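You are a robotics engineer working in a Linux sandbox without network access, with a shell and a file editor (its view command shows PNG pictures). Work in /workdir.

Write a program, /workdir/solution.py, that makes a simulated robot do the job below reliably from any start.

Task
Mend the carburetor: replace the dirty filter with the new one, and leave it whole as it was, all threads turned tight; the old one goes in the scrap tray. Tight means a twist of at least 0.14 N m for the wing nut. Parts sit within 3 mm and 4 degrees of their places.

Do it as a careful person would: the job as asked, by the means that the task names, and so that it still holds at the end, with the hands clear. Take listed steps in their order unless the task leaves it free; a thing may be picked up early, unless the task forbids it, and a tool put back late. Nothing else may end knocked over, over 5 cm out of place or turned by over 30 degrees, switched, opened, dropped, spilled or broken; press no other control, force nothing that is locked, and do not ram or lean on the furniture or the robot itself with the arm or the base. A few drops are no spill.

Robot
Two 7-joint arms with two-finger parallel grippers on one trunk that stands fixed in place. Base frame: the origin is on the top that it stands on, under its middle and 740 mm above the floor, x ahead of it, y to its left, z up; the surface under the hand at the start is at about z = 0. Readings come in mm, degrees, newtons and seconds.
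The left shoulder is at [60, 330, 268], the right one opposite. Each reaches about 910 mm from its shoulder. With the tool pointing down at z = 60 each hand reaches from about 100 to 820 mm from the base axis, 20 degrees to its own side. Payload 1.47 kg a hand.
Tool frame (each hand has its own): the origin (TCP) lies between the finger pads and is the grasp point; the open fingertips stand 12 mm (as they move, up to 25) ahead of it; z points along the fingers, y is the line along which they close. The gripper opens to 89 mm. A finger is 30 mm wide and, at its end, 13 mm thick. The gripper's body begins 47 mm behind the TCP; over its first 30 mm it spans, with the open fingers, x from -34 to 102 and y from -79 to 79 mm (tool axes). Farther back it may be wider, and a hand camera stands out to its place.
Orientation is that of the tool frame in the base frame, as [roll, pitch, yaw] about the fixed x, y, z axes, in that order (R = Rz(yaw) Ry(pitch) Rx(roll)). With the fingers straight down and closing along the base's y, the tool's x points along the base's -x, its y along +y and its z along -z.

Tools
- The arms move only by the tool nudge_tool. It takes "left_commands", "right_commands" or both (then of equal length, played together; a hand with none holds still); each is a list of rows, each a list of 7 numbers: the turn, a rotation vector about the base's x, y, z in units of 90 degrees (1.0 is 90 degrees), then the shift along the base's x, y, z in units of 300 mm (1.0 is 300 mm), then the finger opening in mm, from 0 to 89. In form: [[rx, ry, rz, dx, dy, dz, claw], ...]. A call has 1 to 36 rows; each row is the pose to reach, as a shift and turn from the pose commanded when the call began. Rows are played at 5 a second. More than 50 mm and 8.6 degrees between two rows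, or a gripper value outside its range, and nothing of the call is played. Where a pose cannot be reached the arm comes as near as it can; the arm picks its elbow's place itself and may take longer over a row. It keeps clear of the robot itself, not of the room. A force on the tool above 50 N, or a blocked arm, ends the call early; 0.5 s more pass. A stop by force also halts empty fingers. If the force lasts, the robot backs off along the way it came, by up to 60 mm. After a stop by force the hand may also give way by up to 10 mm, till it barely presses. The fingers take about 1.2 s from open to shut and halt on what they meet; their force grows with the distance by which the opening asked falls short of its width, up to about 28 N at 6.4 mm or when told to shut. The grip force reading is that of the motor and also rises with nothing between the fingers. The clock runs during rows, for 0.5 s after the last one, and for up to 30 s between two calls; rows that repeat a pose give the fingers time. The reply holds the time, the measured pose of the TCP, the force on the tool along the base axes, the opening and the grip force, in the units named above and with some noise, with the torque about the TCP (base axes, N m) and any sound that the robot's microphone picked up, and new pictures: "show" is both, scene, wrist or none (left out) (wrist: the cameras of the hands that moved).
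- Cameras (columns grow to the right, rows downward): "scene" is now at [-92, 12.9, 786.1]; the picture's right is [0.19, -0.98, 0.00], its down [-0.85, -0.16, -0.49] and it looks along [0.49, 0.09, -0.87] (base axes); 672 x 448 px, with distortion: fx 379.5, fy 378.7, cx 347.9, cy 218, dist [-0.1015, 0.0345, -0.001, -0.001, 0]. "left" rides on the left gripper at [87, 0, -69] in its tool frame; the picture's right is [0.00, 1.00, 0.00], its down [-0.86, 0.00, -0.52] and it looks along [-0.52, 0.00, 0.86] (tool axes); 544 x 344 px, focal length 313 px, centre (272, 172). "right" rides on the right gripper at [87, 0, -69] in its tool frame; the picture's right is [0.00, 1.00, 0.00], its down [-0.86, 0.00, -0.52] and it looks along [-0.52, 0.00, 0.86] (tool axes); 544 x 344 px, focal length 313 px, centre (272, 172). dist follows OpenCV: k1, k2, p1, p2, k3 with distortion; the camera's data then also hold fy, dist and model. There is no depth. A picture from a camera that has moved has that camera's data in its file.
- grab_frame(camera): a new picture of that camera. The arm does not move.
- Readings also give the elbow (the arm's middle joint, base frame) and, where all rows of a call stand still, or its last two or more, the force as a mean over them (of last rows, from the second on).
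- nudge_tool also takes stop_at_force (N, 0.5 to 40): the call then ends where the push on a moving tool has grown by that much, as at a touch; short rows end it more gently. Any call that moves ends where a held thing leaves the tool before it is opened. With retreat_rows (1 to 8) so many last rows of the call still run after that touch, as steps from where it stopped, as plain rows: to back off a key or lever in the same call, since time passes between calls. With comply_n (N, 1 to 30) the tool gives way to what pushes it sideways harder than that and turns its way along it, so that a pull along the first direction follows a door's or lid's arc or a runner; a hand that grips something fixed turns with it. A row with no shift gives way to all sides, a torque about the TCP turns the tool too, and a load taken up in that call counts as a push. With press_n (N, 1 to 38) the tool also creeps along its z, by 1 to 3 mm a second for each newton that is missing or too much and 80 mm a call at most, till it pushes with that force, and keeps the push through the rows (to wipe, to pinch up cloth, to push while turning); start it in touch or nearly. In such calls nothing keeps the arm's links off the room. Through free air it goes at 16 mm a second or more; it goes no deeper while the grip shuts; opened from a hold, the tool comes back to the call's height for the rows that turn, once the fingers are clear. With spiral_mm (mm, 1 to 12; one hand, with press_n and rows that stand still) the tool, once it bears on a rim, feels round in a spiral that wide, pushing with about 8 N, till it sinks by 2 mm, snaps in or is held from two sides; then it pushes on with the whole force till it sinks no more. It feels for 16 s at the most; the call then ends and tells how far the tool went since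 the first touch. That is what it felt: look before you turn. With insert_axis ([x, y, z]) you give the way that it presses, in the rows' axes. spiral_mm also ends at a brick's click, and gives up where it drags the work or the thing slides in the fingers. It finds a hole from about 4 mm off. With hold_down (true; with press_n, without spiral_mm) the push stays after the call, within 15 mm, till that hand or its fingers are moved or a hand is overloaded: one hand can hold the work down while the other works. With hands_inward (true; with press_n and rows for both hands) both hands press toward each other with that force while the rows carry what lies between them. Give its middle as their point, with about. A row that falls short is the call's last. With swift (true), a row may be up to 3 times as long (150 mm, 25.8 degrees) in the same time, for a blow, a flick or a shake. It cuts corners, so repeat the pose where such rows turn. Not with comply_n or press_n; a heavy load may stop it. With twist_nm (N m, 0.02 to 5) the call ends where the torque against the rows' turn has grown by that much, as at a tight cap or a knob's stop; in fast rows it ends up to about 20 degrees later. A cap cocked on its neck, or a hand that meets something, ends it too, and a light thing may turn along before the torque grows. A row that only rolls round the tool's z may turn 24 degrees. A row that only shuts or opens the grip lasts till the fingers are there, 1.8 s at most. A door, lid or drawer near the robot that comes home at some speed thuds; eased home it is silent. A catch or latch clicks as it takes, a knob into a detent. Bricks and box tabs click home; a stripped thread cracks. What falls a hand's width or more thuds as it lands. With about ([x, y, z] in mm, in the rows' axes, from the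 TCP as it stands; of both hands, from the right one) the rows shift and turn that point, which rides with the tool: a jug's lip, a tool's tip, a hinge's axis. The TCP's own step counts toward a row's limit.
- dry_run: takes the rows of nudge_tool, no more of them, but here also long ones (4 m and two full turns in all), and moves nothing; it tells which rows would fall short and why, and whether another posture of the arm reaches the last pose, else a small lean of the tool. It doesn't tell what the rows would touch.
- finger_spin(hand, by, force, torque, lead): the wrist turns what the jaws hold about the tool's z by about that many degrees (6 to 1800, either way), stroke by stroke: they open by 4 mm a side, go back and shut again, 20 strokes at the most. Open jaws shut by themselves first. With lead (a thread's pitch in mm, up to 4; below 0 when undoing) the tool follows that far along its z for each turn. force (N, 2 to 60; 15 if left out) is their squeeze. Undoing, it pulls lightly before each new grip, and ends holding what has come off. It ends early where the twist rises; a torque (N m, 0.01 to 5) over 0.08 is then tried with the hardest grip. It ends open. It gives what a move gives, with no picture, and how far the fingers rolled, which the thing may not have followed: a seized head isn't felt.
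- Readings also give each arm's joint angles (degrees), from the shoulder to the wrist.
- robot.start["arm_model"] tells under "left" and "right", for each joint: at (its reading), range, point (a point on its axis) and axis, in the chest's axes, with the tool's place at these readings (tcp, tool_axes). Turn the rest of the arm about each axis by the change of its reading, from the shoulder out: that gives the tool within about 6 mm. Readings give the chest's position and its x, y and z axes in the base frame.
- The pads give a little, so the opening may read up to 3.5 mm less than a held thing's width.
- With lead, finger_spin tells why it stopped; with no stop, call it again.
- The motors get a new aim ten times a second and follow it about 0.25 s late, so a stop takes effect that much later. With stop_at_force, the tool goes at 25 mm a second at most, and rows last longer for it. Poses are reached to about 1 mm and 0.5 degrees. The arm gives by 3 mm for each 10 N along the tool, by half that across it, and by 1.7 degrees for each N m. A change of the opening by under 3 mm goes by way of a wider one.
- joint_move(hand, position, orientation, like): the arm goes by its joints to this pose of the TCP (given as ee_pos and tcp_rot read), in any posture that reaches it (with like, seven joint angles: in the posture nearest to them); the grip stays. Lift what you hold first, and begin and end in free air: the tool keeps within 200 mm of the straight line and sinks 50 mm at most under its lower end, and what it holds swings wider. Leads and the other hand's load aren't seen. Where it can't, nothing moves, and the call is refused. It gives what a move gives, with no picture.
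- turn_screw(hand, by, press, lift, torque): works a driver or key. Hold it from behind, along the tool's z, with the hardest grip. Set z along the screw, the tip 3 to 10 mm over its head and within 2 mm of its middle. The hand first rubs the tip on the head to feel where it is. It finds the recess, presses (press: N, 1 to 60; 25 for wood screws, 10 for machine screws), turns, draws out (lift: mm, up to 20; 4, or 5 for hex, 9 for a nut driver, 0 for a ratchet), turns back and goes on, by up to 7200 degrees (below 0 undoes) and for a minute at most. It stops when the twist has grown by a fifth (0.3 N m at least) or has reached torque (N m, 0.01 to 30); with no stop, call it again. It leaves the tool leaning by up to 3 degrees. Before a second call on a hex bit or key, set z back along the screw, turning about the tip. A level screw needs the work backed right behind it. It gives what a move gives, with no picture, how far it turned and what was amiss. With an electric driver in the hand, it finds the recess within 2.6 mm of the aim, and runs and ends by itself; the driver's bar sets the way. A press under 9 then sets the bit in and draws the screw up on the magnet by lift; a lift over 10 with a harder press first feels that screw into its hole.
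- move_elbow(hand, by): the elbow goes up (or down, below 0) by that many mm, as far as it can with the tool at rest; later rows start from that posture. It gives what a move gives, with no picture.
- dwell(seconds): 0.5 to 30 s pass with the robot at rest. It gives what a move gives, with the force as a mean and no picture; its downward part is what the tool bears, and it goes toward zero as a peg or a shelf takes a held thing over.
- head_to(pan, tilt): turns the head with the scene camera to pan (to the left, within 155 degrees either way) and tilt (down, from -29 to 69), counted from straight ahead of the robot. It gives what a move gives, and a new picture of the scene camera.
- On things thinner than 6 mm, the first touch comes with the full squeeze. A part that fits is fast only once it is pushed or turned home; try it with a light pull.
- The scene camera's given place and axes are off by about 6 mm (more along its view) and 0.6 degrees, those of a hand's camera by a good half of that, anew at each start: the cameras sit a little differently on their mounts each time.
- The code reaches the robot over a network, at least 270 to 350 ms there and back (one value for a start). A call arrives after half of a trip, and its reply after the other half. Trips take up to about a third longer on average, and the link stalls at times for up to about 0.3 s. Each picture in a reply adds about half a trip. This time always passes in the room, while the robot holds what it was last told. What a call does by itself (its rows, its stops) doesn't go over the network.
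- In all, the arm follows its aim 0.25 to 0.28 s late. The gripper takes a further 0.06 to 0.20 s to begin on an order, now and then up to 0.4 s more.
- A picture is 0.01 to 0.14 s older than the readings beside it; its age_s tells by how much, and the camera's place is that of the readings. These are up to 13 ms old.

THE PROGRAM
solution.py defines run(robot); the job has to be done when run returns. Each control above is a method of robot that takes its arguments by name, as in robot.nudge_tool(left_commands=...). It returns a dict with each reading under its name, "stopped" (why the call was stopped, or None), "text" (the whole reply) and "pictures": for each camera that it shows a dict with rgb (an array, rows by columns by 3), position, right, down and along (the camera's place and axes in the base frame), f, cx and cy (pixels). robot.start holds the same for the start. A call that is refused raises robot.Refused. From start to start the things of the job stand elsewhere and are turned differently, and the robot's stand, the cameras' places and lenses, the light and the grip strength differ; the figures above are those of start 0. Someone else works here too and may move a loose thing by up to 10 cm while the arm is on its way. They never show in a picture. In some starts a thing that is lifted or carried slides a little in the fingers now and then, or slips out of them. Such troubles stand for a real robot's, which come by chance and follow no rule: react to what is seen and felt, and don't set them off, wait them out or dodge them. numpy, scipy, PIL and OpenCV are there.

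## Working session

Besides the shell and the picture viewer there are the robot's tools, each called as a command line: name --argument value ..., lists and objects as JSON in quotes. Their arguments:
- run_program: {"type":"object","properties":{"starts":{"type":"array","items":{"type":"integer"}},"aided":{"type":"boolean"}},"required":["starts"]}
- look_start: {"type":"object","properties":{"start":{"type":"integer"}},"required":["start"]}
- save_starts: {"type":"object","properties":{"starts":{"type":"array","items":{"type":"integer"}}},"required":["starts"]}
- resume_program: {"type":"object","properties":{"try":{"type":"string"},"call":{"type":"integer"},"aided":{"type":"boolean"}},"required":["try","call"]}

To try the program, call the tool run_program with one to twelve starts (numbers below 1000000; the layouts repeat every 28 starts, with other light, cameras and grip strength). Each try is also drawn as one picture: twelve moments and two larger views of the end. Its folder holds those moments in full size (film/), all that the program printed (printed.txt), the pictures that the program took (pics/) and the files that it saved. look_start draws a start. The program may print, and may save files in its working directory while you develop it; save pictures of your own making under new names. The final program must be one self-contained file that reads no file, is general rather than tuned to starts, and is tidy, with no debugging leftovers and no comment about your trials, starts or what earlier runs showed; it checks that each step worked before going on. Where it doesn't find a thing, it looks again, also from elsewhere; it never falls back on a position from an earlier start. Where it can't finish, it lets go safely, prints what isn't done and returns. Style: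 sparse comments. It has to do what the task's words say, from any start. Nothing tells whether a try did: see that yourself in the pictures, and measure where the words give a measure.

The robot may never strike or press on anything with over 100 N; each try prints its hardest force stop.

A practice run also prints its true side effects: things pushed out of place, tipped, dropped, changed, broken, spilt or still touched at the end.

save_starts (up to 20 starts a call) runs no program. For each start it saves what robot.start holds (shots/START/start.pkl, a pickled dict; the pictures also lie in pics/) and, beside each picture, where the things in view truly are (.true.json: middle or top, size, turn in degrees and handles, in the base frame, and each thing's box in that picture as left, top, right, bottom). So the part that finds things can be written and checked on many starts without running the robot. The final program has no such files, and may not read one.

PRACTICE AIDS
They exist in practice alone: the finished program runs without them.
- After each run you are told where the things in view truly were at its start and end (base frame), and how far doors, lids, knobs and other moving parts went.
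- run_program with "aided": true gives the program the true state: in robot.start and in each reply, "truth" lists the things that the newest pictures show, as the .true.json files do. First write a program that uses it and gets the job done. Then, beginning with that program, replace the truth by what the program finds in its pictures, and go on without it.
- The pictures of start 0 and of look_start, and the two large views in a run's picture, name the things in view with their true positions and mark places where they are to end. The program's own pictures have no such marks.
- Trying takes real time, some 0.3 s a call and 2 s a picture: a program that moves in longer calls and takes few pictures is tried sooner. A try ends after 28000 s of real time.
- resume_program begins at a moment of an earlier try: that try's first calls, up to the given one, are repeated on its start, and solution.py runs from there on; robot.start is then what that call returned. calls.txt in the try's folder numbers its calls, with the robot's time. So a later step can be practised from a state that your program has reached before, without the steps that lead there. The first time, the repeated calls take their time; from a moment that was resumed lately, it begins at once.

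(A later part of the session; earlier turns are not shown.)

```bash
cd /workdir && ls && cp dev/core.py solution.py && wc -l solution.py && cat solution.py
```

```text
__pycache__
dev
pics
runs
shots
solution.py
start0
1271 solution.py
"""Change the carburetor's air filter. Millimetres and degrees, base frame."""
import itertools
import math
from collections import namedtuple

import cv2
import numpy as np
from scipy.optimize import least_squares
from scipy.spatial.transform import Rotation

UP = np.array([0.0, 0.0, 1.0])
FLAT = np.array([1.0, 1.0, 0.0])
NONE = np.zeros(3)
LEVEL = np.eye(3)
DOWN = np.diag([-1.0, 1.0, -1.0])
RNG = np.random.default_rng(0)

# Heights of the carburetor's seats and of the tray's floor above the bench.
PAN, LID_SEAT, NUT_SEAT, STUD_TOP, TRAY_FLOOR = 98.0, 143.0, 174.0, 183.0, 4.0
PITCH, TIGHT = 1.25, 0.33       # mm a turn, N m
NUT_GRIP, NUT_OPENING = 27.5, 48
# The ways the nut comes to rest: tilt, roll about its bore, and the height of its underside's middle.
NUT_RESTS = np.array([(0, 0, 0)] * 3 + [(51, 39, 5.7), (51, -39, 5.7), (90, 16, 7.3), (90, -16, 7.3),
                                        (120, 0, 11.3), (180, 0, 19)])
SOLID = -1000
CAMERA = np.array([87.0, 0.0, -69.0])
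TRAVEL, APPROACH = 260.0, 55.0
ELBOW_LIMIT = -98.0
ATTEMPTS = 20


class Slipped(Exception):
    """This attempt went wrong; the part has to be looked for again."""


class Stuck(Exception):
    """The job cannot go on."""


# ---------------------------------------------------------------- geometry

def norm(v):
    return np.linalg.norm(v, axis=-1)


def unit(angle):
    a = np.radians(angle)
    return np.stack([np.cos(a), np.sin(a), 0 * a], -1)


def heading(v):
    return math.degrees(math.atan2(v[1], v[0]))


def near(angle, to, period=360):
    return to + (angle - to + period / 2) % period - period / 2


def ramp(x, zero, one):
    return np.clip((x - zero) / (one - zero), 0, 1)


def turned(vector):
    return Rotation.from_rotvec(vector, degrees=True).as_matrix()


def rotvec(turn):
    return Rotation.from_matrix(turn).as_rotvec(degrees=True)


def rz(angle):
    return turned(np.multiply.outer(angle, UP))


def tilt_of(axis):
    return math.degrees(math.acos(np.clip(axis[2], -1, 1)))


def lean_of(axis):
    """The turn vector that tips the vertical onto this axis."""
    return tilt_of(axis) * unit(heading(axis) + 90)


def attitude(yaw, lean):
    return turned(lean) @ rz(yaw) @ DOWN


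def yaw_and_lean(axes, about):
    lean = lean_of(-axes[:, 2])
    return near(heading(turned(-lean) @ -axes[:, 0]), about), lean


def grid(centre, reach, step, first=LEVEL[0], second=LEVEL[1]):
    a, b = np.meshgrid(*[np.arange(-reach, reach + step / 2, step)] * 2)
    return centre + np.outer(a, first) + np.outer(b, second)


def circle(radius, z, count=24):
    return radius * unit(np.arange(count) * 360 / count) + z * UP


def freedom(shifts=(), turns=()):
    return np.array([np.r_[s, NONE] for s in shifts] + [np.r_[NONE, t] for t in turns])


# ---------------------------------------------------------------- parts
# An edge sample is a point, a tangent, the normals of the two faces, and 1 if it also shows as a crease.

def normals_of(outline):
    side = np.roll(outline, -1, 0) - outline
    return np.c_[side[:, 1], -side[:, 0]] / norm(side)[:, None]


def lathe(profile, corners, step, crease=1):
    normals = normals_of(np.array(profile, float))
    rows = []
    for i in corners:
        r, z = profile[i]
        for out in circle(1, 0, round(2 * math.pi * r / step)):
            faces = [n[0] * out + n[1] * UP for n in (normals[i - 1], normals[i])]
            rows.append(np.r_[r * out + z * UP, np.cross(UP, out), faces[0], faces[1], crease])
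    return np.array(rows)


def prism(outline, low, high, step, sides, corners, crease=1, axes=LEVEL):
    outline = np.array(outline, float)
    normals = np.c_[normals_of(outline), np.zeros(len(outline))]
    lines = [(np.r_[outline[i], low], np.r_[outline[i], high], normals[i - 1], normals[i]) for i in corners]
    lines += [(np.r_[outline[i], z], np.r_[outline[(i + 1) % len(outline)], z], normals[i], end)
              for i in sides for z, end in ((low, -UP), (high, UP))]
    rows = []
    for a, b, n1, n2 in lines:
        count = max(1, round(norm(b - a) / step))
        for f in (np.arange(count) + 0.5) / count:
            rows.append(np.r_[(np.array([a + f * (b - a), (b - a) / norm(b - a), n1, n2]) @ axes).ravel(), crease])
    return np.array(rows)


Grip = namedtuple('Grip', 'point axes width opening cost', defaults=[0])


def rim_grips(radius, z, lean, width, opening):
    """Grips across a round part's edge. The tool points at its middle, leaning out of its plane by this much."""
    inward = turned([0, lean - 90, 0])
    return [Grip(radius * unit(a) + z * UP, rz(a) @ inward @ rz(side), width, opening, 10 * abs(lean))
            for a in range(0, 360, 15) for side in (-90, 90)]


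class Part:
    """A thing's looks and how to hold it. Its origin is the middle of its underside."""

    def __init__(self, name, edges, tone, face, colour, rings, grips=(), edge_grips=()):
        self.name, self.edges, self.tone = name, np.vstack(edges).astype(np.float32), tone
        self.face, self.colour = np.array(face, np.float32), colour
        self.rings = rings      # its bulk, as inner radius, outer radius and top
        self.radius, self.height = np.max(rings, 0)[1:]
        self.grips, self.edge_grips = grips, edge_grips
        self.pos, self.turn = None, LEVEL

    @property
    def tilt(self):
        return tilt_of(self.turn[:, 2])

    def depth(self, turns):
        """How far it reaches below its origin."""
        return -(turns[..., 2, :].astype(np.float32) @ self.edges[::3, :3].T).min(-1)


def make_lid():
    profile = [(0, 5), (14, 5), (80.5, 0), (86, 0), (86, 5), (83.1, 7.3), (24, 15), (22.5, 28.6), (20.2, 31), (0, 31)]
    grips = [Grip(40 * UP, rz(a) @ DOWN, 44.5, 75) for a in range(0, 360, 15)]
    return Part('lid', [lathe(profile, (2, 3, 4, 5), 5), lathe(profile, (1, 7, 8), 2.5)], 'any',
                np.vstack([circle(74, 8), circle(40, 13, 12)]), 'grey',
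                [(SOLID, 86, 9), (SOLID, 55, 13), (SOLID, 23, 31)], grips,
                rim_grips(92, 4, 0, 7, 32) + rim_grips(74, -18, 40, 7, 60) + rim_grips(74, 26, -40, 7, 60))


def make_filter(name, tone, colour, profile, crease):
    grips = [Grip(69.3 * unit(a) + 46 * UP, turned(lean * unit(a)) @ rz(a + side) @ DOWN, 21, 44, 12 * abs(lean))
             for a in range(0, 360, 15) for side in (-90, 90) for lean in (0, -20, 20)]
    return Part(name, [lathe(profile, range(len(profile)), 4, crease)], tone,
                circle(69.5, 49.6, 40), colour, [(59, 80, 50)], grips, rim_grips(74, 25, 0, 49.5, 80))


def make_nut():
    wing = [(7.5, 3.5), (13.8, 5.9), (18.8, 12.8), (17.7, 18.8), (12, 19), (6.2, 10.7)]
    hub = [(0, 0), (3.2, 0), (7.3, 0), (7.3, 10), (3.2, 10), (0, 10)]
    edges = [lathe(hub, (1, 2, 3, 4), 1.2), prism(circle(7.3, 0, 20)[:, :2], 0, 10, 1.2, (), range(20), 0)]
    edges += [prism(wing, -1.6, 1.6, 1.2, range(5), range(1, 5), 1, np.array([[s, 0, 0], UP, LEVEL[1]]))
              for s in (-1, 1)]
    face = [(s * x, 0, z) for s in (-1, 1) for x, z in ((5, 9), (9, 9), (12, 12), (15, 12), (15, 16))]
    return Part('wing nut', edges, 'any', face, 'grey', [(SOLID, 19, 19)],
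                [Grip(NUT_GRIP * UP, rz(a) @ DOWN, 14.5, NUT_OPENING) for a in (0, 180)])


def make_tray():
    rim = prism(115 * np.array([(1, 1), (-1, 1), (-1, -1), (1, -1)]), 0, 35, 6, range(4), (), 0)
    return Part('scrap tray', [rim], 'yellow', grid(TRAY_FLOOR * UP, 90, 36), 'yellow',
                [(111, 116, 35), (SOLID, 116, TRAY_FLOOR)])


# ---------------------------------------------------------------- seeing

class View:
    def __init__(self, picture, mount):
        self.picture = picture
        self.focal = picture['f'], picture.get('fy', picture['f'])
        self.centre = picture['cx'] - 0.5, picture['cy'] - 0.5
        self.dist = np.array(picture.get('dist', np.zeros(5)), float)
        self.rgb = cv2.GaussianBlur(picture['rgb'].astype(np.float32), (0, 0), 0.6)
        self.remount(mount)
        self.clear = np.zeros(self.rgb.shape[:2], np.float32)
        self.clear[2:-2, 2:-2] = 1
        self.maps = {}

    def hide(self, solids):
        for solid in solids:
            cv2.fillConvexPoly(self.clear, cv2.convexHull(np.stack(self.pixels(solid), -1).astype(np.int32)), 0)
            self.maps = {}
        return self

    def remount(self, error):
        axes = np.array([self.picture[k] for k in ('right', 'down', 'along')], float)
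        self.eye = self.picture['position'] + error[:3] @ axes
        self.axes = turned(-error[3:]) @ axes

    def lens(self, x, y):
        if self.dist.any():
            k1, k2, p1, p2, k3 = map(float, self.dist)
            r2 = np.minimum(x * x + y * y, 3)
            gain = 1 + r2 * (k1 + r2 * (k2 + r2 * k3))
            x, y = (x * gain + 2 * p1 * x * y + p2 * (r2 + 2 * x * x),
                    y * gain + 2 * p2 * x * y + p1 * (r2 + 2 * y * y))
        return tuple((a * f + c).astype(np.float32) for a, f, c in zip((x, y), self.focal, self.centre))

    def pixels(self, points):
        q = (points - self.eye) @ self.axes.T
        depth = np.maximum(q[..., 2], 5)
        return self.lens(q[..., 0] / depth, q[..., 1] / depth)

    def sample(self, image, points):
        return cv2.remap(image, *(np.atleast_2d(a) for a in self.pixels(points)), cv2.INTER_LINEAR)

    def tone(self, name):
        if name not in self.maps:
            r, g, b = cv2.split(self.rgb)
            red, blue = np.log((r + 6) / (g + 6)), np.log((b + 6) / (g + 6))
            self.maps.update(
                any=np.log(self.rgb + 25) / 1.7,
                red=(r - g) / 100,
                orange=ramp(red, 0.2, 0.5) * ramp(red - blue, 0.3, 0.6),
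                yellow=ramp(red - blue, 0.25, 0.6) * ramp(red, -0.2, 0.05) * ramp(red, 0.55, 0.35),
                grey=ramp(red + blue, -0.5, -0.1) * ramp(red - blue, 0.7, 0.4),
                green=ramp(red + blue, -0.15, -0.35) * ramp(red, 0, -0.15))
        return self.maps[name]

    def field(self, name, blur):
        """Edge strength and doubled edge direction, as two channels."""
        if (name, 0) not in self.maps:
            gx, gy = (np.atleast_3d(cv2.Scharr(self.tone(name), -1, *d, scale=1 / 32)) for d in ((1, 0), (0, 1)))
            field = np.stack([(gy * gy - gx * gx).sum(2), -2 * (gx * gy).sum(2)], -1)
            size = np.sqrt(norm(field)) + 1e-6
            self.maps[name, 0] = field * (self.clear / (size * (size + 0.06)))[..., None]
        if (name, blur) not in self.maps:
            self.maps[name, blur] = cv2.GaussianBlur(self.maps[name, 0], (0, 0), blur)
        return self.maps[name, blur]

    def match(self, part, blur, centres, turns, skip=1):
        """For each pose: how well each edge and face sample agrees with the picture, and how much each counts."""
        point, tangent, n1, n2, crease = np.split(part.edges[::skip], (3, 6, 9, 12), 1)
        to_camera = (self.axes @ turns).astype(np.float32)
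        offset = ((centres - self.eye) @ self.axes.T).astype(np.float32)
        eye = -np.einsum('nij,ni->nj', to_camera, offset)
        facing1, facing2 = (eye @ n.T - (n * point).sum(1) for n in (n1, n2))
        open_on = np.clip(np.minimum(facing1, facing2) * (4 / norm(eye))[:, None], 0, 1)
        shown = (facing1 * facing2 < 0) + open_on * crease.T

        def spin(vectors):
            return (to_camera.reshape(-1, 3) @ vectors.T).reshape(len(centres), 3, -1)

        def flatten(points):
            q = spin(points) + offset[..., None]
            depth = np.maximum(q[:, 2], 5)
            return q[:, 0] / depth, q[:, 1] / depth

        x, y = flatten(point)
        t = spin(tangent)
        tx, ty = t[:, 0] - x * t[:, 2], t[:, 1] - y * t[:, 2]
        length2 = tx * tx + ty * ty + 1e-6
        at, on_face = self.lens(x, y), self.lens(*flatten(part.face[::1 + skip // 4]))
        field = cv2.remap(self.field(part.tone, blur), *at, cv2.INTER_LINEAR)
        return ((field[..., 0] * (tx * tx - ty * ty) + field[..., 1] * 2 * tx * ty) / length2,
                shown * np.sqrt(np.minimum(length2, 1)) * cv2.remap(self.clear, *at, cv2.INTER_NEAREST),
                cv2.remap(self.tone(part.colour), *on_face, cv2.INTER_LINEAR),
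                cv2.remap(self.clear, *on_face, cv2.INTER_NEAREST))


def score(views, part, blur, centres, turns, skip=1):
    total = np.zeros(len(centres))
    for view in views:
        for i in range(0, len(centres), 500):
            edge, weight, colour, clear = view.match(part, blur, centres[i:i + 500], turns[i:i + 500], skip)
            total[i:i + 500] += (edge * weight).mean(1) * max(1, blur / 2) + 0.08 * ((colour - 0.4) * clear).mean(1)
    return total / len(views)


def climb(views, part, centre, turn, free, blurs):
    """Cross-entropy search. Each row of free is a shift and a turn of one standard deviation."""
    mean, root, pivot = np.zeros(len(free)), np.eye(len(free)), turn[:, 2] * part.height / 2

    def poses(x):
        step = np.atleast_2d(x) @ free
        spin = turned(step[:, 3:])
        return centre + pivot + step[:, :3] - spin @ pivot, spin @ turn

    for blur in np.repeat(blurs, 2 * len(free)):
        x = mean + RNG.standard_normal((20 * len(free), len(free))) @ root.T
        best = x[np.argsort(-score(views, part, blur, *poses(x)))[:len(x) // 5]]
        spread = 0.6 * (best - mean).T @ (best - mean) / len(best) + 0.4 * root @ root.T
        mean, root = best.mean(0), np.linalg.cholesky(spread + 1e-8 * np.eye(len(free)))
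    return tuple(a[0] for a in poses(mean))


class Fit:
    def __init__(self, views, part, pos, turn):
        self.pos, self.turn = pos, turn
        self.score = score(views, part, 0.7, pos[None], turn[None])[0]
        edge, weight, colour, clear = (np.hstack(a) for a in zip(*(
            view.match(part, 0.7, pos[None], turn[None]) for view in views)))
        self.edges = ((edge > 0.2) * weight).sum() / (weight.sum() + 1e-6)
        self.colour = (colour * clear).sum() / (clear.sum() + 1e-6)
        self.seen = clear.mean()

    def good(self, edges=0.6, seen=0.5):
        return self.edges > edges and self.colour > 0.45 and self.seen > seen


def locate(views, part, centres, turns, free, tries=1):
    """Fits reached from the most promising of the given poses, best first."""
    centres = np.atleast_2d(centres)
    turns = np.broadcast_to(turns, (len(centres), 3, 3))
    reach = np.abs(free[:, :3]).max() * views[0].focal[0] / norm(centres.mean(0) - views[0].eye)
    blurs = [b for b in (8, 4, 2) if b < reach] + [1.2, 0.7]
    promise = score(views, part, blurs[0], centres, turns, 3)
    fits = []
    for _ in range(min(tries, len(centres))):
        i = promise.argmax()
        fits.append(Fit(views, part, *climb(views, part, centres[i], turns[i], free, blurs)))
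        alike = (turns * turns[i]).sum((1, 2)) > 2.7
        promise[alike & (norm(centres - centres[i]) < part.radius / 3)] = -np.inf
    return sorted(fits, key=lambda fit: -fit.score)
< truncated lines 361-941 >
... the goal. Tells the yaw it is held at."""
        hand, part = self.hand, self.hand.held
        options = []
        for yaw in hand.mid_yaw(goal) + np.array(rolls):
            pos, axes = self.over(goal, yaw)
            as_it_was = abs(heading((axes @ hand.twist)[:, 0])) if part is self.lid else 0
            options.append((as_it_was, hand, pos, axes, hand.width + 20, yaw))
        best = options[0] if len(options) == 1 else self.choose(options, part)
        if best is None:
            self.taken.append(goal)
            raise Slipped(f'no room to set the {part.name} down')
        yaw = best[-1]
        pos, axes = self.over(goal, yaw)
        hand.travel(pos * FLAT + hand.cruise * UP, axes)
        if look:
            self.check_hold()
        if above is not None:
            hand.travel(*self.over(goal + above * UP, yaw))
        return yaw

    def lower(self, goal, yaw, force=4, firm=True):
        """Set the held part down by feel. Tells how far above the goal it touched."""
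        hand = self.hand
        pos, axes = self.over(goal, yaw)
        hand.travel(pos * FLAT + hand.aim[2] * UP, axes)
        if not (hand.aim[2] > pos[2] + 10 and hand.touch(pos + 7 * UP, force + 1)):
            if not hand.touch(pos - 10 * UP, force, 1.5) and firm:
                raise Slipped(f'the {hand.held.name} touched nothing')
        return hand.pos[2] - pos[2]

    def release(self):
        hand = self.hand
        hand.open(max(hand.width + 22, 48 if hand.held is self.nut else 0))
        hand.go(hand.aim - 45 * hand.axes[:, 2], step=20)

    def set_aside(self, look=True, force=4, **options):
        spot = self.free_spot(self.hand.held)
        if self.lower(spot, self.carry(spot, 55, look=look, **options), force, firm=look) > 12 and look:
            self.taken.append(spot)
            raise Slipped('the spot is taken')
        self.release()

    def set_tipped(self, centre, up, outline, **options):
        """Set the held part aside with this direction upward: a stand-in pose at the lowest point is set level."""
        hand = self.hand
        points = np.vstack([hand.pos - centre + gripper_points(hand.width) @ hand.axes.T, outline])
        hand.held.pos, hand.held.turn = centre + (points @ up).min() * up, turned(lean_of(up))
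        hand.hold(hand.held)
        self.set_aside(look=False, **options)

    def lay_flat(self, part):
        """A round part that leans or lies upside down is taken by its rim and tipped till it settles flat."""
        self.pick(part, [self.right], part.edge_grips, look=part.tilt > 135)
        hand = self.hand
        _, y, z = hand.axes.T
        up = turned(62 * np.cross(y, z) * np.sign(hand.twist[1, 2])) @ -z
        self.set_tipped(hand.pos + part.radius * z, up, NONE, force=10)

    def seat(self, height, above):
        goal = self.stud + height * UP
        yaw = self.carry(goal, above)
        self.check_hold()
        self.lower(goal, yaw, 5)
        self.release()

    def scrap(self):
        rim = [np.vstack([circle(r, z)[[i - 1, i]] for r in (56, 84) for z in (-2, 52)]) for i in range(24)]
        for _ in range(3):
            goal = self.tray.pos + TRAY_FLOOR * UP
            yaw = self.carry(goal, None)
            if self.track(self.tray, 15, [self.old.pos + piece @ self.old.turn.T for piece in rim]) < 15:
                break
        self.hand.travel(*self.over(goal + 45 * UP, yaw))
        self.lower(goal, yaw)
        self.release()

    def recover(self):
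        """After a mishap: put down what is still held, and lift the empty hand clear."""
        hand = self.hand
        for attempt in range(4):
            try:
                if hand.held and hand.width > hand.claw + 3:
                    hand.rise()
                    self.set_aside(look=attempt == 0)
                elif hand.claw < 40:
                    hand.open(max(hand.width + 22, 44))
                hand.rise()
                return
            except Slipped:
                pass
        raise Stuck('the hand cannot get clear')

    def take(self, part, hands):
        """Get the part into one of these hands, or else make that easier for the next attempt."""
        tilted, in_reach = part.tilt > 20, self.best_grip(part, hands, part.grips)
        if part is self.nut and (tilted or not in_reach):
            self.tidy_nut()
            return False
        if tilted and not in_reach:
            self.lay_flat(part)
            return False
        self.pick(part, hands, part.grips)
        if self.hand not in hands:
            self.set_aside()
        return self.hand in hands

    def bring(self, part, hands, place, done):
        for _ in range(ATTEMPTS):
            try:
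                if part is self.old:
                    self.find(self.tray, hands)
                self.find(part, hands)
                if done(part):
                    return
                if self.take(part, hands):
                    place()
            except Slipped as mishap:
                print(f'Trying again: {mishap}.')
                self.recover()
        raise Stuck(f'the {part.name} will not go to its place')

    def is_aside(self, part):
        return part.pos[2] < 12 and part.tilt < 5 and norm(part.pos - self.stud) > 110 + part.radius

    def is_scrapped(self, part):
        return np.abs((part.pos - self.tray.pos) @ self.tray.turn)[:2].max() < 40 and part.pos[2] < 10 and part.tilt < 5

    def is_seated(self, part, height):
        return norm(part.pos * FLAT - self.stud) < 2.3 and abs(part.pos[2] - height) < 1.8 and part.tilt < 2

    # ---- the wing nut

    def nut_on_stud(self, views, height):
        yaws, heights = (a.ravel() for a in np.meshgrid(np.arange(0, 180, 3), height + np.arange(-3, 4)))
        fit = locate(views, self.nut, self.stud + np.outer(heights, UP), rz(yaws),
                     freedom([0.5 * LEVEL[0], 0.5 * LEVEL[1], UP], [4 * UP]), 3)[0]
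        if fit.good(0.45):
            self.nut.pos, self.nut.turn = self.stud + max(fit.pos[2], height) * UP, fit.turn
        return fit.good(0.45)

    def low_grip(self, spot, yaw, lean, width, cost):
        """A grip on the nut with the fingertips at this spot, just clear of what it rests on."""
        nut, axes = self.nut, attitude(yaw, lean * unit(yaw + 90))
        tips = spot * FLAT + (max(nut.pos[2] - nut.depth(nut.turn), 0) + 1.5 + 15 * abs(axes[2, 0])) * UP
        point = tips + 15 * axes[2, 0] * axes[:, 0] * FLAT - fingertip(width) * axes[:, 2]
        return Grip((point - nut.pos) @ nut.turn, nut.turn.T @ axes, width, 56, cost)

    def tidy_nut(self):
        """Move a nut that leans or lies in a tight spot. Tip a lying one by its wing tips toward its base."""
        nut = self.nut
        along, tilt = heading(nut.turn[:, 2 if nut.tilt < 150 else 1]), nut.tilt
        tips = nut.pos + 14 * nut.turn[:, 2]
        grips = [self.low_grip(tips + 8 * unit(along), along + 180, 0, 36, 0), self.low_grip(tips, along, 0, 36, 400)]
        if tilt > 70 and self.best_grip(nut, self.hands, grips):
            self.pick(nut, [self.right], grips)
            camera_on_top = self.hand.axes[:, 0] @ unit(along) > 0
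            angle = 62 if camera_on_top and tilt < 105 else np.clip(tilt - 90, 0, 40)
        else:
            outline = nut.edges[:, :3] @ nut.turn.T
            self.pick(nut, [self.right], [
                self.low_grip(nut.pos + 7 * nut.turn[:, 2], yaw, lean, 14.5, 30 * np.ptp(outline @ unit(yaw + 90)))
                for yaw in heading(nut.turn[:, 1]) + np.arange(0, 360, 15) for lean in (0, -20, -30, 25, 45)])
            angle = tilt * (tilt <= 70)
        self.set_tipped(nut.pos, turned(angle * unit(along + 90)) @ UP, nut.edges[:, :3] @ nut.turn.T,
                        rolls=np.r_[-125:-69:5, 70:126:5] if angle > 55 else range(-165, 166, 5))

    def at_nut(self, height):
        """The hand's place for a nut at this height on the stud; the fingertips keep off the lid."""
        return self.stud + (max(height, NUT_SEAT) + NUT_GRIP) * UP

    def grip_nut(self, way):
        """Take the nut by its hub, square to the wings, with room to turn it this way. Tells how much room."""
        hand, nut = self.right, self.nut
        mid = hand.mid_yaw(self.stud)
        yaw = near(heading(nut.turn[:, 0]), mid - 72 * way, 180)
        pos = self.at_nut(nut.pos[2])
        if norm(hand.aim - pos) > 8:
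            hand.claw = NUT_OPENING
            hand.travel(pos + 25 * UP, attitude(yaw, NONE))
            if hand.touch(pos, 6):
                raise Slipped('the fingers met the wing nut')
        else:
            hand.open(NUT_OPENING)
            hand.go(pos, yaw, NONE, swing=22)
        if abs(hand.pinch(14.5)) > 3:
            raise Slipped('missed the wing nut')
        return 162 - way * (yaw - mid)

    def turn_nut(self, by, slack=0, **options):
        hand, nut = self.right, self.nut
        yaw, z = hand.yaw, nut.pos[2]
        stopped = hand.move(self.at_nut(z + by * PITCH / 360), yaw + by, **options)
        done = near(hand.yaw, yaw + by / 2) - yaw - slack
        nut.pos, nut.turn = self.stud + (z + done * PITCH / 360) * UP, rz(yaw + done)
        return stopped

    def nut_holds(self):
        hand = self.right
        start = hand.aim
        if not all(hand.touch(start + 8 * UP, 3.5, 1) for _ in range(3)):       # coming free also gives a jolt
            return False
        hand.go(start)
        return True

    def undo_nut(self):
        hand, nut = self.right, self.nut
        for stroke in range(30):
            slack = 17 if stroke == 0 else 0        # a tight hub slips until the wings meet the pads
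            if self.turn_nut(min(self.grip_nut(1), 180 + slack), slack, swing=20):
                raise Slipped('the wing nut did not turn')
            if nut.pos[2] > STUD_TOP - 3 and not self.nut_holds():
                nut.pos = hand.pos - NUT_GRIP * UP
                hand.hold(nut)
                return
        raise Slipped('the wing nut did not come off')

    def start_thread(self):
        hand = self.right
        top = self.stud + (STUD_TOP - 0.5) * UP
        for _ in range(3):
            yaw = self.carry(top, 8, [120])
            self.check_hold()
            for _ in range(3):
                # The picture gives the line of sight to the nut, the touch its place on that line.
                high = self.lower(top, yaw, 3)
                sight = hand.offset - 9 * UP - CAMERA
                hand.offset = hand.offset + sight * high / sight[2]
                if abs(high) < 2:
                    break
                hand.go(hand.aim + 4 * UP)
            else:
                raise Slipped('the wing nut does not find the stud')
            axis = hand.aim + attitude(hand.yaw, hand.lean) @ hand.offset
            hand.move(axis, hand.yaw - 270, rz(-270) @ hand.lean, pivot=hand.offset, press_n=3)
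            if self.nut_holds():
                hand.open(NUT_OPENING)
                return
        raise Slipped('the thread does not catch')

    def tighten(self):
        """Run the nut down until the twist rises, then go on in small steps until it bears the full torque."""
        hand = self.right
        for _ in range(30):
            near_seat = self.nut.pos[2] < NUT_SEAT + 1.3
            if not self.turn_nut(-min(self.grip_nut(-1), 180), swing=6 if near_seat else 15, twist_nm=0.15):
                continue
            if hand.yaw - hand.mid_yaw(self.stud) < -95:
                self.grip_nut(-1)
            for _ in range(22):
                self.turn_nut(-3)
                if hand.torque > TIGHT:
                    return True
        return False

    def see_nut(self, height):
        """Let go of the nut and measure it on the stud."""
        hand = self.right
        hand.open(70)
        hand.go(self.stud + (height + 50) * UP, lean=NONE)
        return self.nut_on_stud([hand.look()], height)

    def take_nut_off(self):
        hand, nut = self.right, self.nut
        for _ in range(4):
            try:
                self.undo_nut()
                self.set_aside()
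                break
            except Slipped as mishap:
                print(f'Trying again: {mishap}.')
                threaded = hand.held is None
                self.recover()
                if not (threaded and self.see_nut(nut.pos[2])):
                    break
        self.bring(nut, self.hands, self.set_aside, self.is_aside)

    def put_nut_on(self):
        nut = self.nut
        for _ in range(ATTEMPTS):
            try:
                self.find(nut, [self.right])
                if nut.pos[2] < NUT_SEAT - 5 or norm(nut.pos * FLAT - self.stud) > 3:
                    if not self.take(nut, [self.right]):
                        continue
                    self.start_thread()
                    if not self.see_nut(STUD_TOP - 2):
                        raise Slipped('the wing nut is not on the stud')
                tight = self.tighten()
                if tight and self.see_nut(NUT_SEAT) and nut.pos[2] < NUT_SEAT + 1.5:
                    return
                self.take_nut_off()
            except Slipped as mishap:
                print(f'Trying again: {mishap}.')
                self.recover()
        raise Stuck('the wing nut will not tighten on its seat')

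    # ---- the steps

    def take_lid_off(self):
        self.bring(self.lid, [self.right], self.set_aside, self.is_aside)

    def scrap_old_filter(self):
        hand = self.use(self.left)
        mid = hand.mid_yaw(self.stud)
        self.calibrate(hand, self.old, [(mid + 90, 300), (mid, 245), (mid - 90, 300)], True)
        self.bring(self.old, [hand], self.scrap, self.is_scrapped)

    def fit_new_filter(self):
        self.bring(self.new, [self.right], lambda: self.seat(PAN, 18), lambda part: self.is_seated(part, PAN))

    def put_lid_on(self):
        self.bring(self.lid, [self.right], lambda: self.seat(LID_SEAT, 45), lambda part: self.is_seated(part, LID_SEAT))

    def stand_clear(self):
        hand = self.hand
        if hand.held or hand.width < 40:
            try:
                self.recover()
            except Stuck:
                hand.touch(hand.aim * FLAT, 4)
                self.release()
        hand.park()


def run(robot):
    job = Job(robot)
    steps = [('find the carburetor', job.survey), ('take the wing nut off', job.take_nut_off),
             ('take the lid off', job.take_lid_off), ('scrap the dirty filter', job.scrap_old_filter),
             ('fit the new filter', job.fit_new_filter), ('put the lid on', job.put_lid_on),
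             ('tighten the wing nut', job.put_nut_on)]
    try:
        while steps:
            steps[0][1]()
            steps.pop(0)
    except (Stuck, Slipped, robot.Refused) as reason:
        print(f'Stopped: {reason}. Not done: {", ".join(name for name, _ in steps)}.')
    try:
        job.stand_clear()
    except (Stuck, Slipped, robot.Refused) as reason:
        print(f'The hands are not clear: {reason}.')
```

```bash
cd /workdir && sed -n 361,660p solution.py
```

```text
    """Points on the hand's underside, in the tool frame: fingers, knuckles, the box at its back, camera, body."""
    tip, y = fingertip(width), width / 2
    finger = [(y, tip), (y + 13, tip), (y + 20, tip - 25), (y + 28, -25), (max(y + 35, 55), -40)]
    return np.vstack([[(x, s * y, z) for x in (-15, 0, 15) for s in (-1, 1) for y, z in finger],
                      [(x, y, -60) for x in (-8, 8) for y in (-86, 86)], [(-59, y, -78) for y in (-18, 0, 18)],
                      [(x, y, z) for x in (50, 80, 110) for y in (-24, 0, 24) for z in (-45, -90)],
                      circle(42, -47, 12), circle(52, -110, 12), *(circle(60, z, 12) for z in (-165, -220, -275))])


class Arm:
    def __init__(self, model, chest):
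        self.points, self.tcp = np.array(model['point']) + chest, np.array(model['tcp']) + chest
        self.axes, self.tool = np.array(model['axis']), np.array(model['tool_axes']).T
        self.zero, self.range = np.array(model['at']), np.array(model['range'])

    def follow(self, joints, pos, axes):
        """One step toward a pose, the joints moving as little as they can. Also tells the elbow's place and the gap."""
        turn, shift, points, spindles = LEVEL, NONE, [], []
        for point, axis, bend in zip(self.points, self.axes, turned(self.axes * (joints - self.zero)[:, None])):
            points.append(turn @ point + shift)
            spindles.append(turn @ axis)
            turn, shift = turn @ bend, shift + turn @ (point - bend @ point)
        tcp = turn @ self.tcp + shift
        effect = np.hstack([np.radians(np.cross(spindles, tcp - np.array(points))), spindles])
        gap = np.r_[pos - tcp, rotvec(axes @ (turn @ self.tool).T)]
        return joints + effect @ np.linalg.solve(effect.T @ effect + 1e-3 * np.eye(6), gap), points[3], norm(gap)


class Hand:
    def __init__(self, robot, side):
        self.robot, self.side = robot, side
        self.arm = Arm(robot.start['arm_model'][side], robot.start['chest position'])
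        self.sign = 1 if side == 'right' else -1
        self.shoulder = np.array([60.0, -330.0 * self.sign, 268.0])
        self.mount = np.zeros(6)
        self.held = None
        self.read(robot.start)
        self.claw, self.parked = 80, False
        self.adopt(self.mid_yaw(self.pos))

    def read(self, reply):
        self.pos = np.array(reply[self.side + '_ee_pos'], float)
        self.axes = Rotation.from_euler('xyz', reply[self.side + '_tcp_rot'], degrees=True).as_matrix()
        self.width, self.joints = reply[self.side + '_gripper_width'], np.array(reply[self.side + '_joint angles'])
        self.elbow = reply[self.side + '_elbow']
        self.force, self.torque = norm(reply[self.side + '_force']), reply[self.side + '_moment'][2]
        if self.held:
            self.held.pos, self.held.turn = self.pos + self.axes @ self.offset, self.axes @ self.twist
        return reply['stopped']

    def adopt(self, about):
        """Take the measured pose for the commanded one."""
        self.aim = self.pos
        self.yaw, self.lean = yaw_and_lean(self.axes, about)

    def hold(self, part):
        self.held, self.offset, self.twist = part, (part.pos - self.pos) @ self.axes, self.axes.T @ part.turn

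    @property
    def cruise(self):
        """The height to travel at. A part that hangs by its rim needs more."""
        return TRAVEL + 110 * bool(self.held and abs(self.twist[1, 2]) > 0.7 and self.held.edge_grips)

    def mid_yaw(self, pos):
        """The yaw that puts the last joint in the middle of its range."""
        return heading(pos - self.shoulder) - 180 * self.sign

    def path(self, start, end, step=35.0, swing=8.0, pivot=NONE, arc=False):
        """Poses that bring the tool's point pivot from start to end, straight or round the shoulder."""
        (a, yaw, lean), b = start, end[0]
        spin, tip = end[1] - yaw, end[2] - lean
        out_a, out_b = (a - self.shoulder) * FLAT, (b - self.shoulder) * FLAT
        sweep = near(heading(out_b) - heading(out_a), 0)
        length = max(norm(b - a), arc * max(norm(out_a), norm(out_b)) * math.radians(abs(sweep)))
        count = max(1, math.ceil(length / step), math.ceil((abs(spin) + norm(tip)) / swing))
        poses = []
        for f in np.arange(1, count + 1) / count:
            point = a + f * (b - a)
            if arc:
                out = (norm(out_a) + f * (norm(out_b) - norm(out_a))) * unit(heading(out_a) + f * sweep)
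                point = self.shoulder * FLAT + out + point[2] * UP
            poses.append((point - attitude(yaw + f * spin, lean + f * tip) @ pivot, yaw + f * spin, lean + f * tip))
        return poses

    def legs(self, to, axes):
        """Up, across and down, unless it is only a small correction."""
        yaw, lean = yaw_and_lean(axes, self.mid_yaw(to))
        turn = abs(yaw - self.yaw) + norm(lean - self.lean)
        if norm((to - self.aim) * FLAT) <= 25 and turn <= 20:
            return [((to, yaw, lean), False)] * int(norm(to - self.aim) > 2 or turn > 0.5)
        high = self.cruise
        up = [((self.aim * FLAT + high * UP, self.yaw, self.lean), False)] * int(self.aim[2] < high - 15)
        down = [((to, yaw, lean), False)] * int(to[2] < high - 2)
        return up + [((to * FLAT + max(high, to[2]) * UP, yaw, lean), True)] + down

    def strain(self, to, axes):
        """Rehearse the way to a pose: the joints must keep off their ends, the elbow off the wall behind the robot."""
        joints, start, back, room = self.joints, (self.aim, self.yaw, self.lean), math.inf, math.inf
        for end, arc in self.legs(to, axes):
            for pos, yaw, lean in self.path(start, end, arc=arc) + [end] * 2:
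                joints, elbow, gap = self.arm.follow(joints, pos, attitude(yaw, lean))
                if end[0][2] <= start[0][2] or arc:
                    back = min(back, elbow[0] - ELBOW_LIMIT)
                    room = min(room, np.min((joints[:, None] - self.arm.range) * [1, -1]), 75 - abs(joints[3] - 100))
            if gap > 1 or back < min(0, self.elbow[0] - ELBOW_LIMIT - 4) or room < 3:
                return math.inf
            start = end
        return 0.1 * max(0, 50 - back) ** 2 + max(0, 20 - room) ** 2

    def send(self, rows, **options):
        self.parked = False
        rows = [[float(x) for x in (*turn / 90, *shift / 300, self.claw)] for turn, shift in rows]
        stopped = self.read(self.robot.nudge_tool(**{self.side + '_commands': rows}, **options))
        if self.held and self.width < self.claw + 3:
            self.adopt(self.yaw)
            raise Slipped(f'the {self.held.name} slipped out')
        return stopped

    def open(self, claw):
        self.claw, self.held = np.clip(claw, 0, 89), None
        self.send([(NONE, NONE)] * 2)

    def pinch(self, width):
        """Squeeze fully, but so that the fingers cannot snap onto the stud if the part slips out."""
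        self.open(width - 10)
        return self.width - width

    def move(self, to, yaw=None, lean=None, step=35.0, swing=8.0, pivot=NONE, arc=False, **options):
        """Bring the tool's point pivot to a place. Tells why it stopped, if it did."""
        start = self.aim + attitude(self.yaw, self.lean) @ pivot, self.yaw, self.lean
        end = to, self.yaw if yaw is None else yaw, self.lean if lean is None else lean
        path = self.path(start, end, step, swing, pivot, arc)
        for chunk in (path[i:i + 35] for i in range(0, len(path), 35)):
            before, turn = self.aim, attitude(self.yaw, self.lean)
            rows = [(rotvec(attitude(y, t) @ turn.T), p - before) for p, y, t in chunk]
            stopped = self.send(rows + rows[-1:], **options)
            self.aim, yaw, lean = chunk[-1]
            if stopped and 'as much as was asked' in stopped and 'stop_at_force' in options:
                way = (self.aim - before) / norm(self.aim - before)
                self.aim = before + way * ((self.pos - before) @ way)
            elif stopped or 'press_n' in options or norm(self.pos - self.aim) > 12:
                self.adopt((self.yaw + yaw) / 2)
                stopped = stopped or ('press_n' not in options and 'fell short')
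            else:
                self.aim = self.aim + 0.2 * (self.force < 4) * (self.pos - self.aim)
                self.yaw, self.lean = yaw, lean
            if stopped:
                return stopped
        return None

    def go(self, *args, **options):
        stopped = self.move(*args, **options)
        if stopped:
            raise Slipped(stopped)

    def touch(self, to, force, step=5.0, **options):
        return bool(self.move(to, step=step, stop_at_force=force, **options))

    def rise(self, height=TRAVEL):
        if self.aim[2] < height - 15:
            self.go(self.aim * FLAT + height * UP)

    def travel(self, to, axes):
        for pose, arc in self.legs(to, axes):
            self.go(*pose, arc=arc)

    def park(self):
        if self.parked:
            return
        self.rise(320)
        pos, yaw = self.shoulder * FLAT + 410 * unit(-35 * self.sign) + 380 * UP, -105.0 * self.sign
        angles = Rotation.from_matrix(attitude(yaw, NONE)).as_euler('xyz', degrees=True)
        self.read(self.robot.joint_move(hand=self.side, position=pos.tolist(), orientation=angles.tolist(),
                                        like=[25, -20, -48, 105, -15, 90, -96]))
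        self.adopt(yaw)
        if norm(self.pos - pos) < 5:
            self.aim, self.yaw, self.lean, self.parked = pos, yaw, NONE, True

    def look(self):
        tip, y = fingertip(self.width), self.width / 2
        outline = (-1, 1.5), (9, 1.5), (16, -18), (30, -40), (-1, -45)
        fingers = [np.array([(x, s * (y + dy), tip + dz) for x in (-16, 16) for dy, dz in outline]) @ self.axes.T
                   + self.pos for s in (-1, 1)]
        picture = self.robot.grab_frame(camera=self.side)['pictures'][self.side]
        return View(picture, self.mount).hide(fingers)


# ---------------------------------------------------------------- the job

PLAN_STEP = 5
PLAN = grid(300 * LEVEL[0], 150 * PLAN_STEP, PLAN_STEP).reshape(301, 301, 3)


class Job:
    def __init__(self, robot):
        self.robot = robot
        self.hands = self.right, self.left = Hand(robot, 'right'), Hand(robot, 'left')
        self.hand = self.right
        self.lid, self.nut, self.tray = make_lid(), make_nut(), make_tray()
        self.old = make_filter('dirty filter', 'any', 'grey', [(59.3, 0), (80, 0), (80, 49.4), (59.3, 49.4)], 1)
        self.new = make_filter('new filter', 'red', 'orange',
                               [(59.3, 43.8), (79.5, 43.8), (79.5, 49.6), (59.3, 49.6)], 0)
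        self.stud, self.bench, self.head_mount = None, np.zeros(PLAN.shape[:2], np.uint8), np.zeros(6)
        self.taken, self.blocked = [], []       # spots and grips not to try again

    def use(self, hand):
        """One hand works at a time; the other waits far out."""
        if hand is not self.hand:
            self.hand.park()
            self.hand = hand
        return hand

    # ---- room to move

    def bulk(self, points, ignore):
        """For everything on the bench: how far the points are beside it, and how far above it."""
        posts = [(NONE, 55, 900), (self.right.shoulder, 70, 330), (self.left.shoulder, 70, 330),
                 (self.stud, 87, PAN + 6), (self.stud, 5, STUD_TOP)]
        for centre, radius, top in posts:
            yield norm((points - centre) * FLAT) - radius, points[:, 2] - top
        for part in (self.lid, self.nut, self.tray, self.old, self.new):
            if part is not ignore and part.pos is not None:
                local = (points - part.pos) @ part.turn
                r = np.abs(local[:, :2]).max(1) if part is self.tray else norm(local[:, :2])
                for inner, outer, top in part.rings:
                    yield np.maximum(inner - r, r - outer), local[:, 2] - top if part.tilt < 90 else -local[:, 2]

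    def clearance(self, points, ignore):
        gaps = [np.maximum(beside, 4 * above) for beside, above in self.bulk(points, ignore)]
        return np.min(gaps + [4 * points[:, 2]], 0)

    def ground(self, points, ignore):
        tops = [np.where(beside < 0, -above, 0) for beside, above in self.bulk(points * FLAT, ignore)]
        return np.max(tops, 0).clip(0)

    def choose(self, options, ignore):
        """The least awkward of the options (cost, hand, place, tool axes, opening, ...), or None if none will do."""
        ranked = []
        for option in options:
            cost, hand, pos, axes, opening = option[:5]
            points = pos + 2 * UP + gripper_points(opening) @ axes.T
            gaps = np.minimum(self.clearance(points, ignore), self.clearance(points - APPROACH * axes[:, 2], ignore))
            crowded = any(norm((pos - other.shoulder) * FLAT) < 235 for other in self.hands if other is not hand)
            if gaps.min() > 3 and not crowded and axes[2, 2] < -0.15:
                effort = 0.2 * abs(yaw_and_lean(axes, hand.mid_yaw(pos))[0] - hand.yaw) + 80 * (hand is not self.hand)
                ranked.append((cost + effort + 40 * (ramp(gaps, 30, 0) ** 2).sum(), option))
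        least, best = math.inf, None
        for cost, option in sorted(ranked, key=lambda entry: entry[0]):
            if cost >= least:
                break
            cost += option[1].strain(*option[2:4])
            if cost < least:
                least, best = cost, option
        return best

    def free_spot(self, part):
        """A place on the bare bench, on the right arm's side of the carburetor. The lid has the first choice."""
        def inside(mask):
            return PLAN_STEP * cv2.distanceTransform(mask.astype(np.uint8), cv2.DIST_L2, 5)

        covered = 1 - self.bare(self.scene()).astype(np.float32)
        edge = inside(self.bench)
        free = (self.clearance(PLAN.reshape(-1, 3) + UP, part) > 0).reshape(edge.shape)
        for centre in [ring.pos for ring in (self.old, self.new) if ring is not part] + self.taken:
            free &= norm((PLAN - centre) * FLAT) > 60
        away = norm(PLAN - self.stud)
        reach = [norm((PLAN - hand.shoulder) * FLAT) for hand in (self.right, self.hand)]
        amiss = np.max([195 - away, 260 - np.min(reach, 0), np.max(reach, 0) - 600,
                        200 - PLAN[..., 0], PLAN[..., 1] - self.stud[1] + 90, 0 * away], 0)
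        liked = np.minimum(reach[0], 350) - 0.15 * abs(away - 230) + 0.5 * np.minimum(edge, 140) - 20 * amiss
        for thing in [self.lid] * (part is self.nut and not self.is_aside(self.lid)) + [part]:
            room = np.minimum(inside(free), edge + 20) - thing.radius
            unseen = cv2.blur(covered, (round(2 * thing.radius / PLAN_STEP),) * 2)
            merit = liked + np.minimum(room, 60) + 20 * np.minimum(room - 22, 0) - 300 * unseen
            spot = PLAN.reshape(-1, 3)[merit.argmax()]
            free &= norm(PLAN - spot) > thing.radius
        return spot

    # ---- finding things

    def scene(self):
        return View(self.robot.grab_frame(camera='scene')['pictures']['scene'], self.head_mount)

    def bare(self, view):
        """Where on the plan the bench's top shows."""
        green = cv2.medianBlur(view.sample(view.tone('green'), PLAN), 3) > 0.5
        _, patches = cv2.connectedComponents(green.astype(np.uint8))
        self.bench |= green & (patches == np.bincount(patches[green], minlength=1).argmax())
        if self.bench.any():
            cv2.fillConvexPoly(self.bench, cv2.convexHull(cv2.findNonZero(self.bench)), 1)
        return green

    def on_bench(self, points):
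        column, row = np.rint((points - PLAN[0, 0]) / PLAN_STEP).astype(int).clip(0, len(PLAN) - 1).T[:2]
        posts = [norm((points - centre) * FLAT) for centre in (NONE, self.right.shoulder, self.left.shoulder)]
        return (self.bench[row, column] > 0) & (np.min(posts, 0) > 110) & (points[..., 0] > 100)

    def overviews(self):
        """Pictures of the bench from the head, turned another way each time."""
        self.left.park()
```

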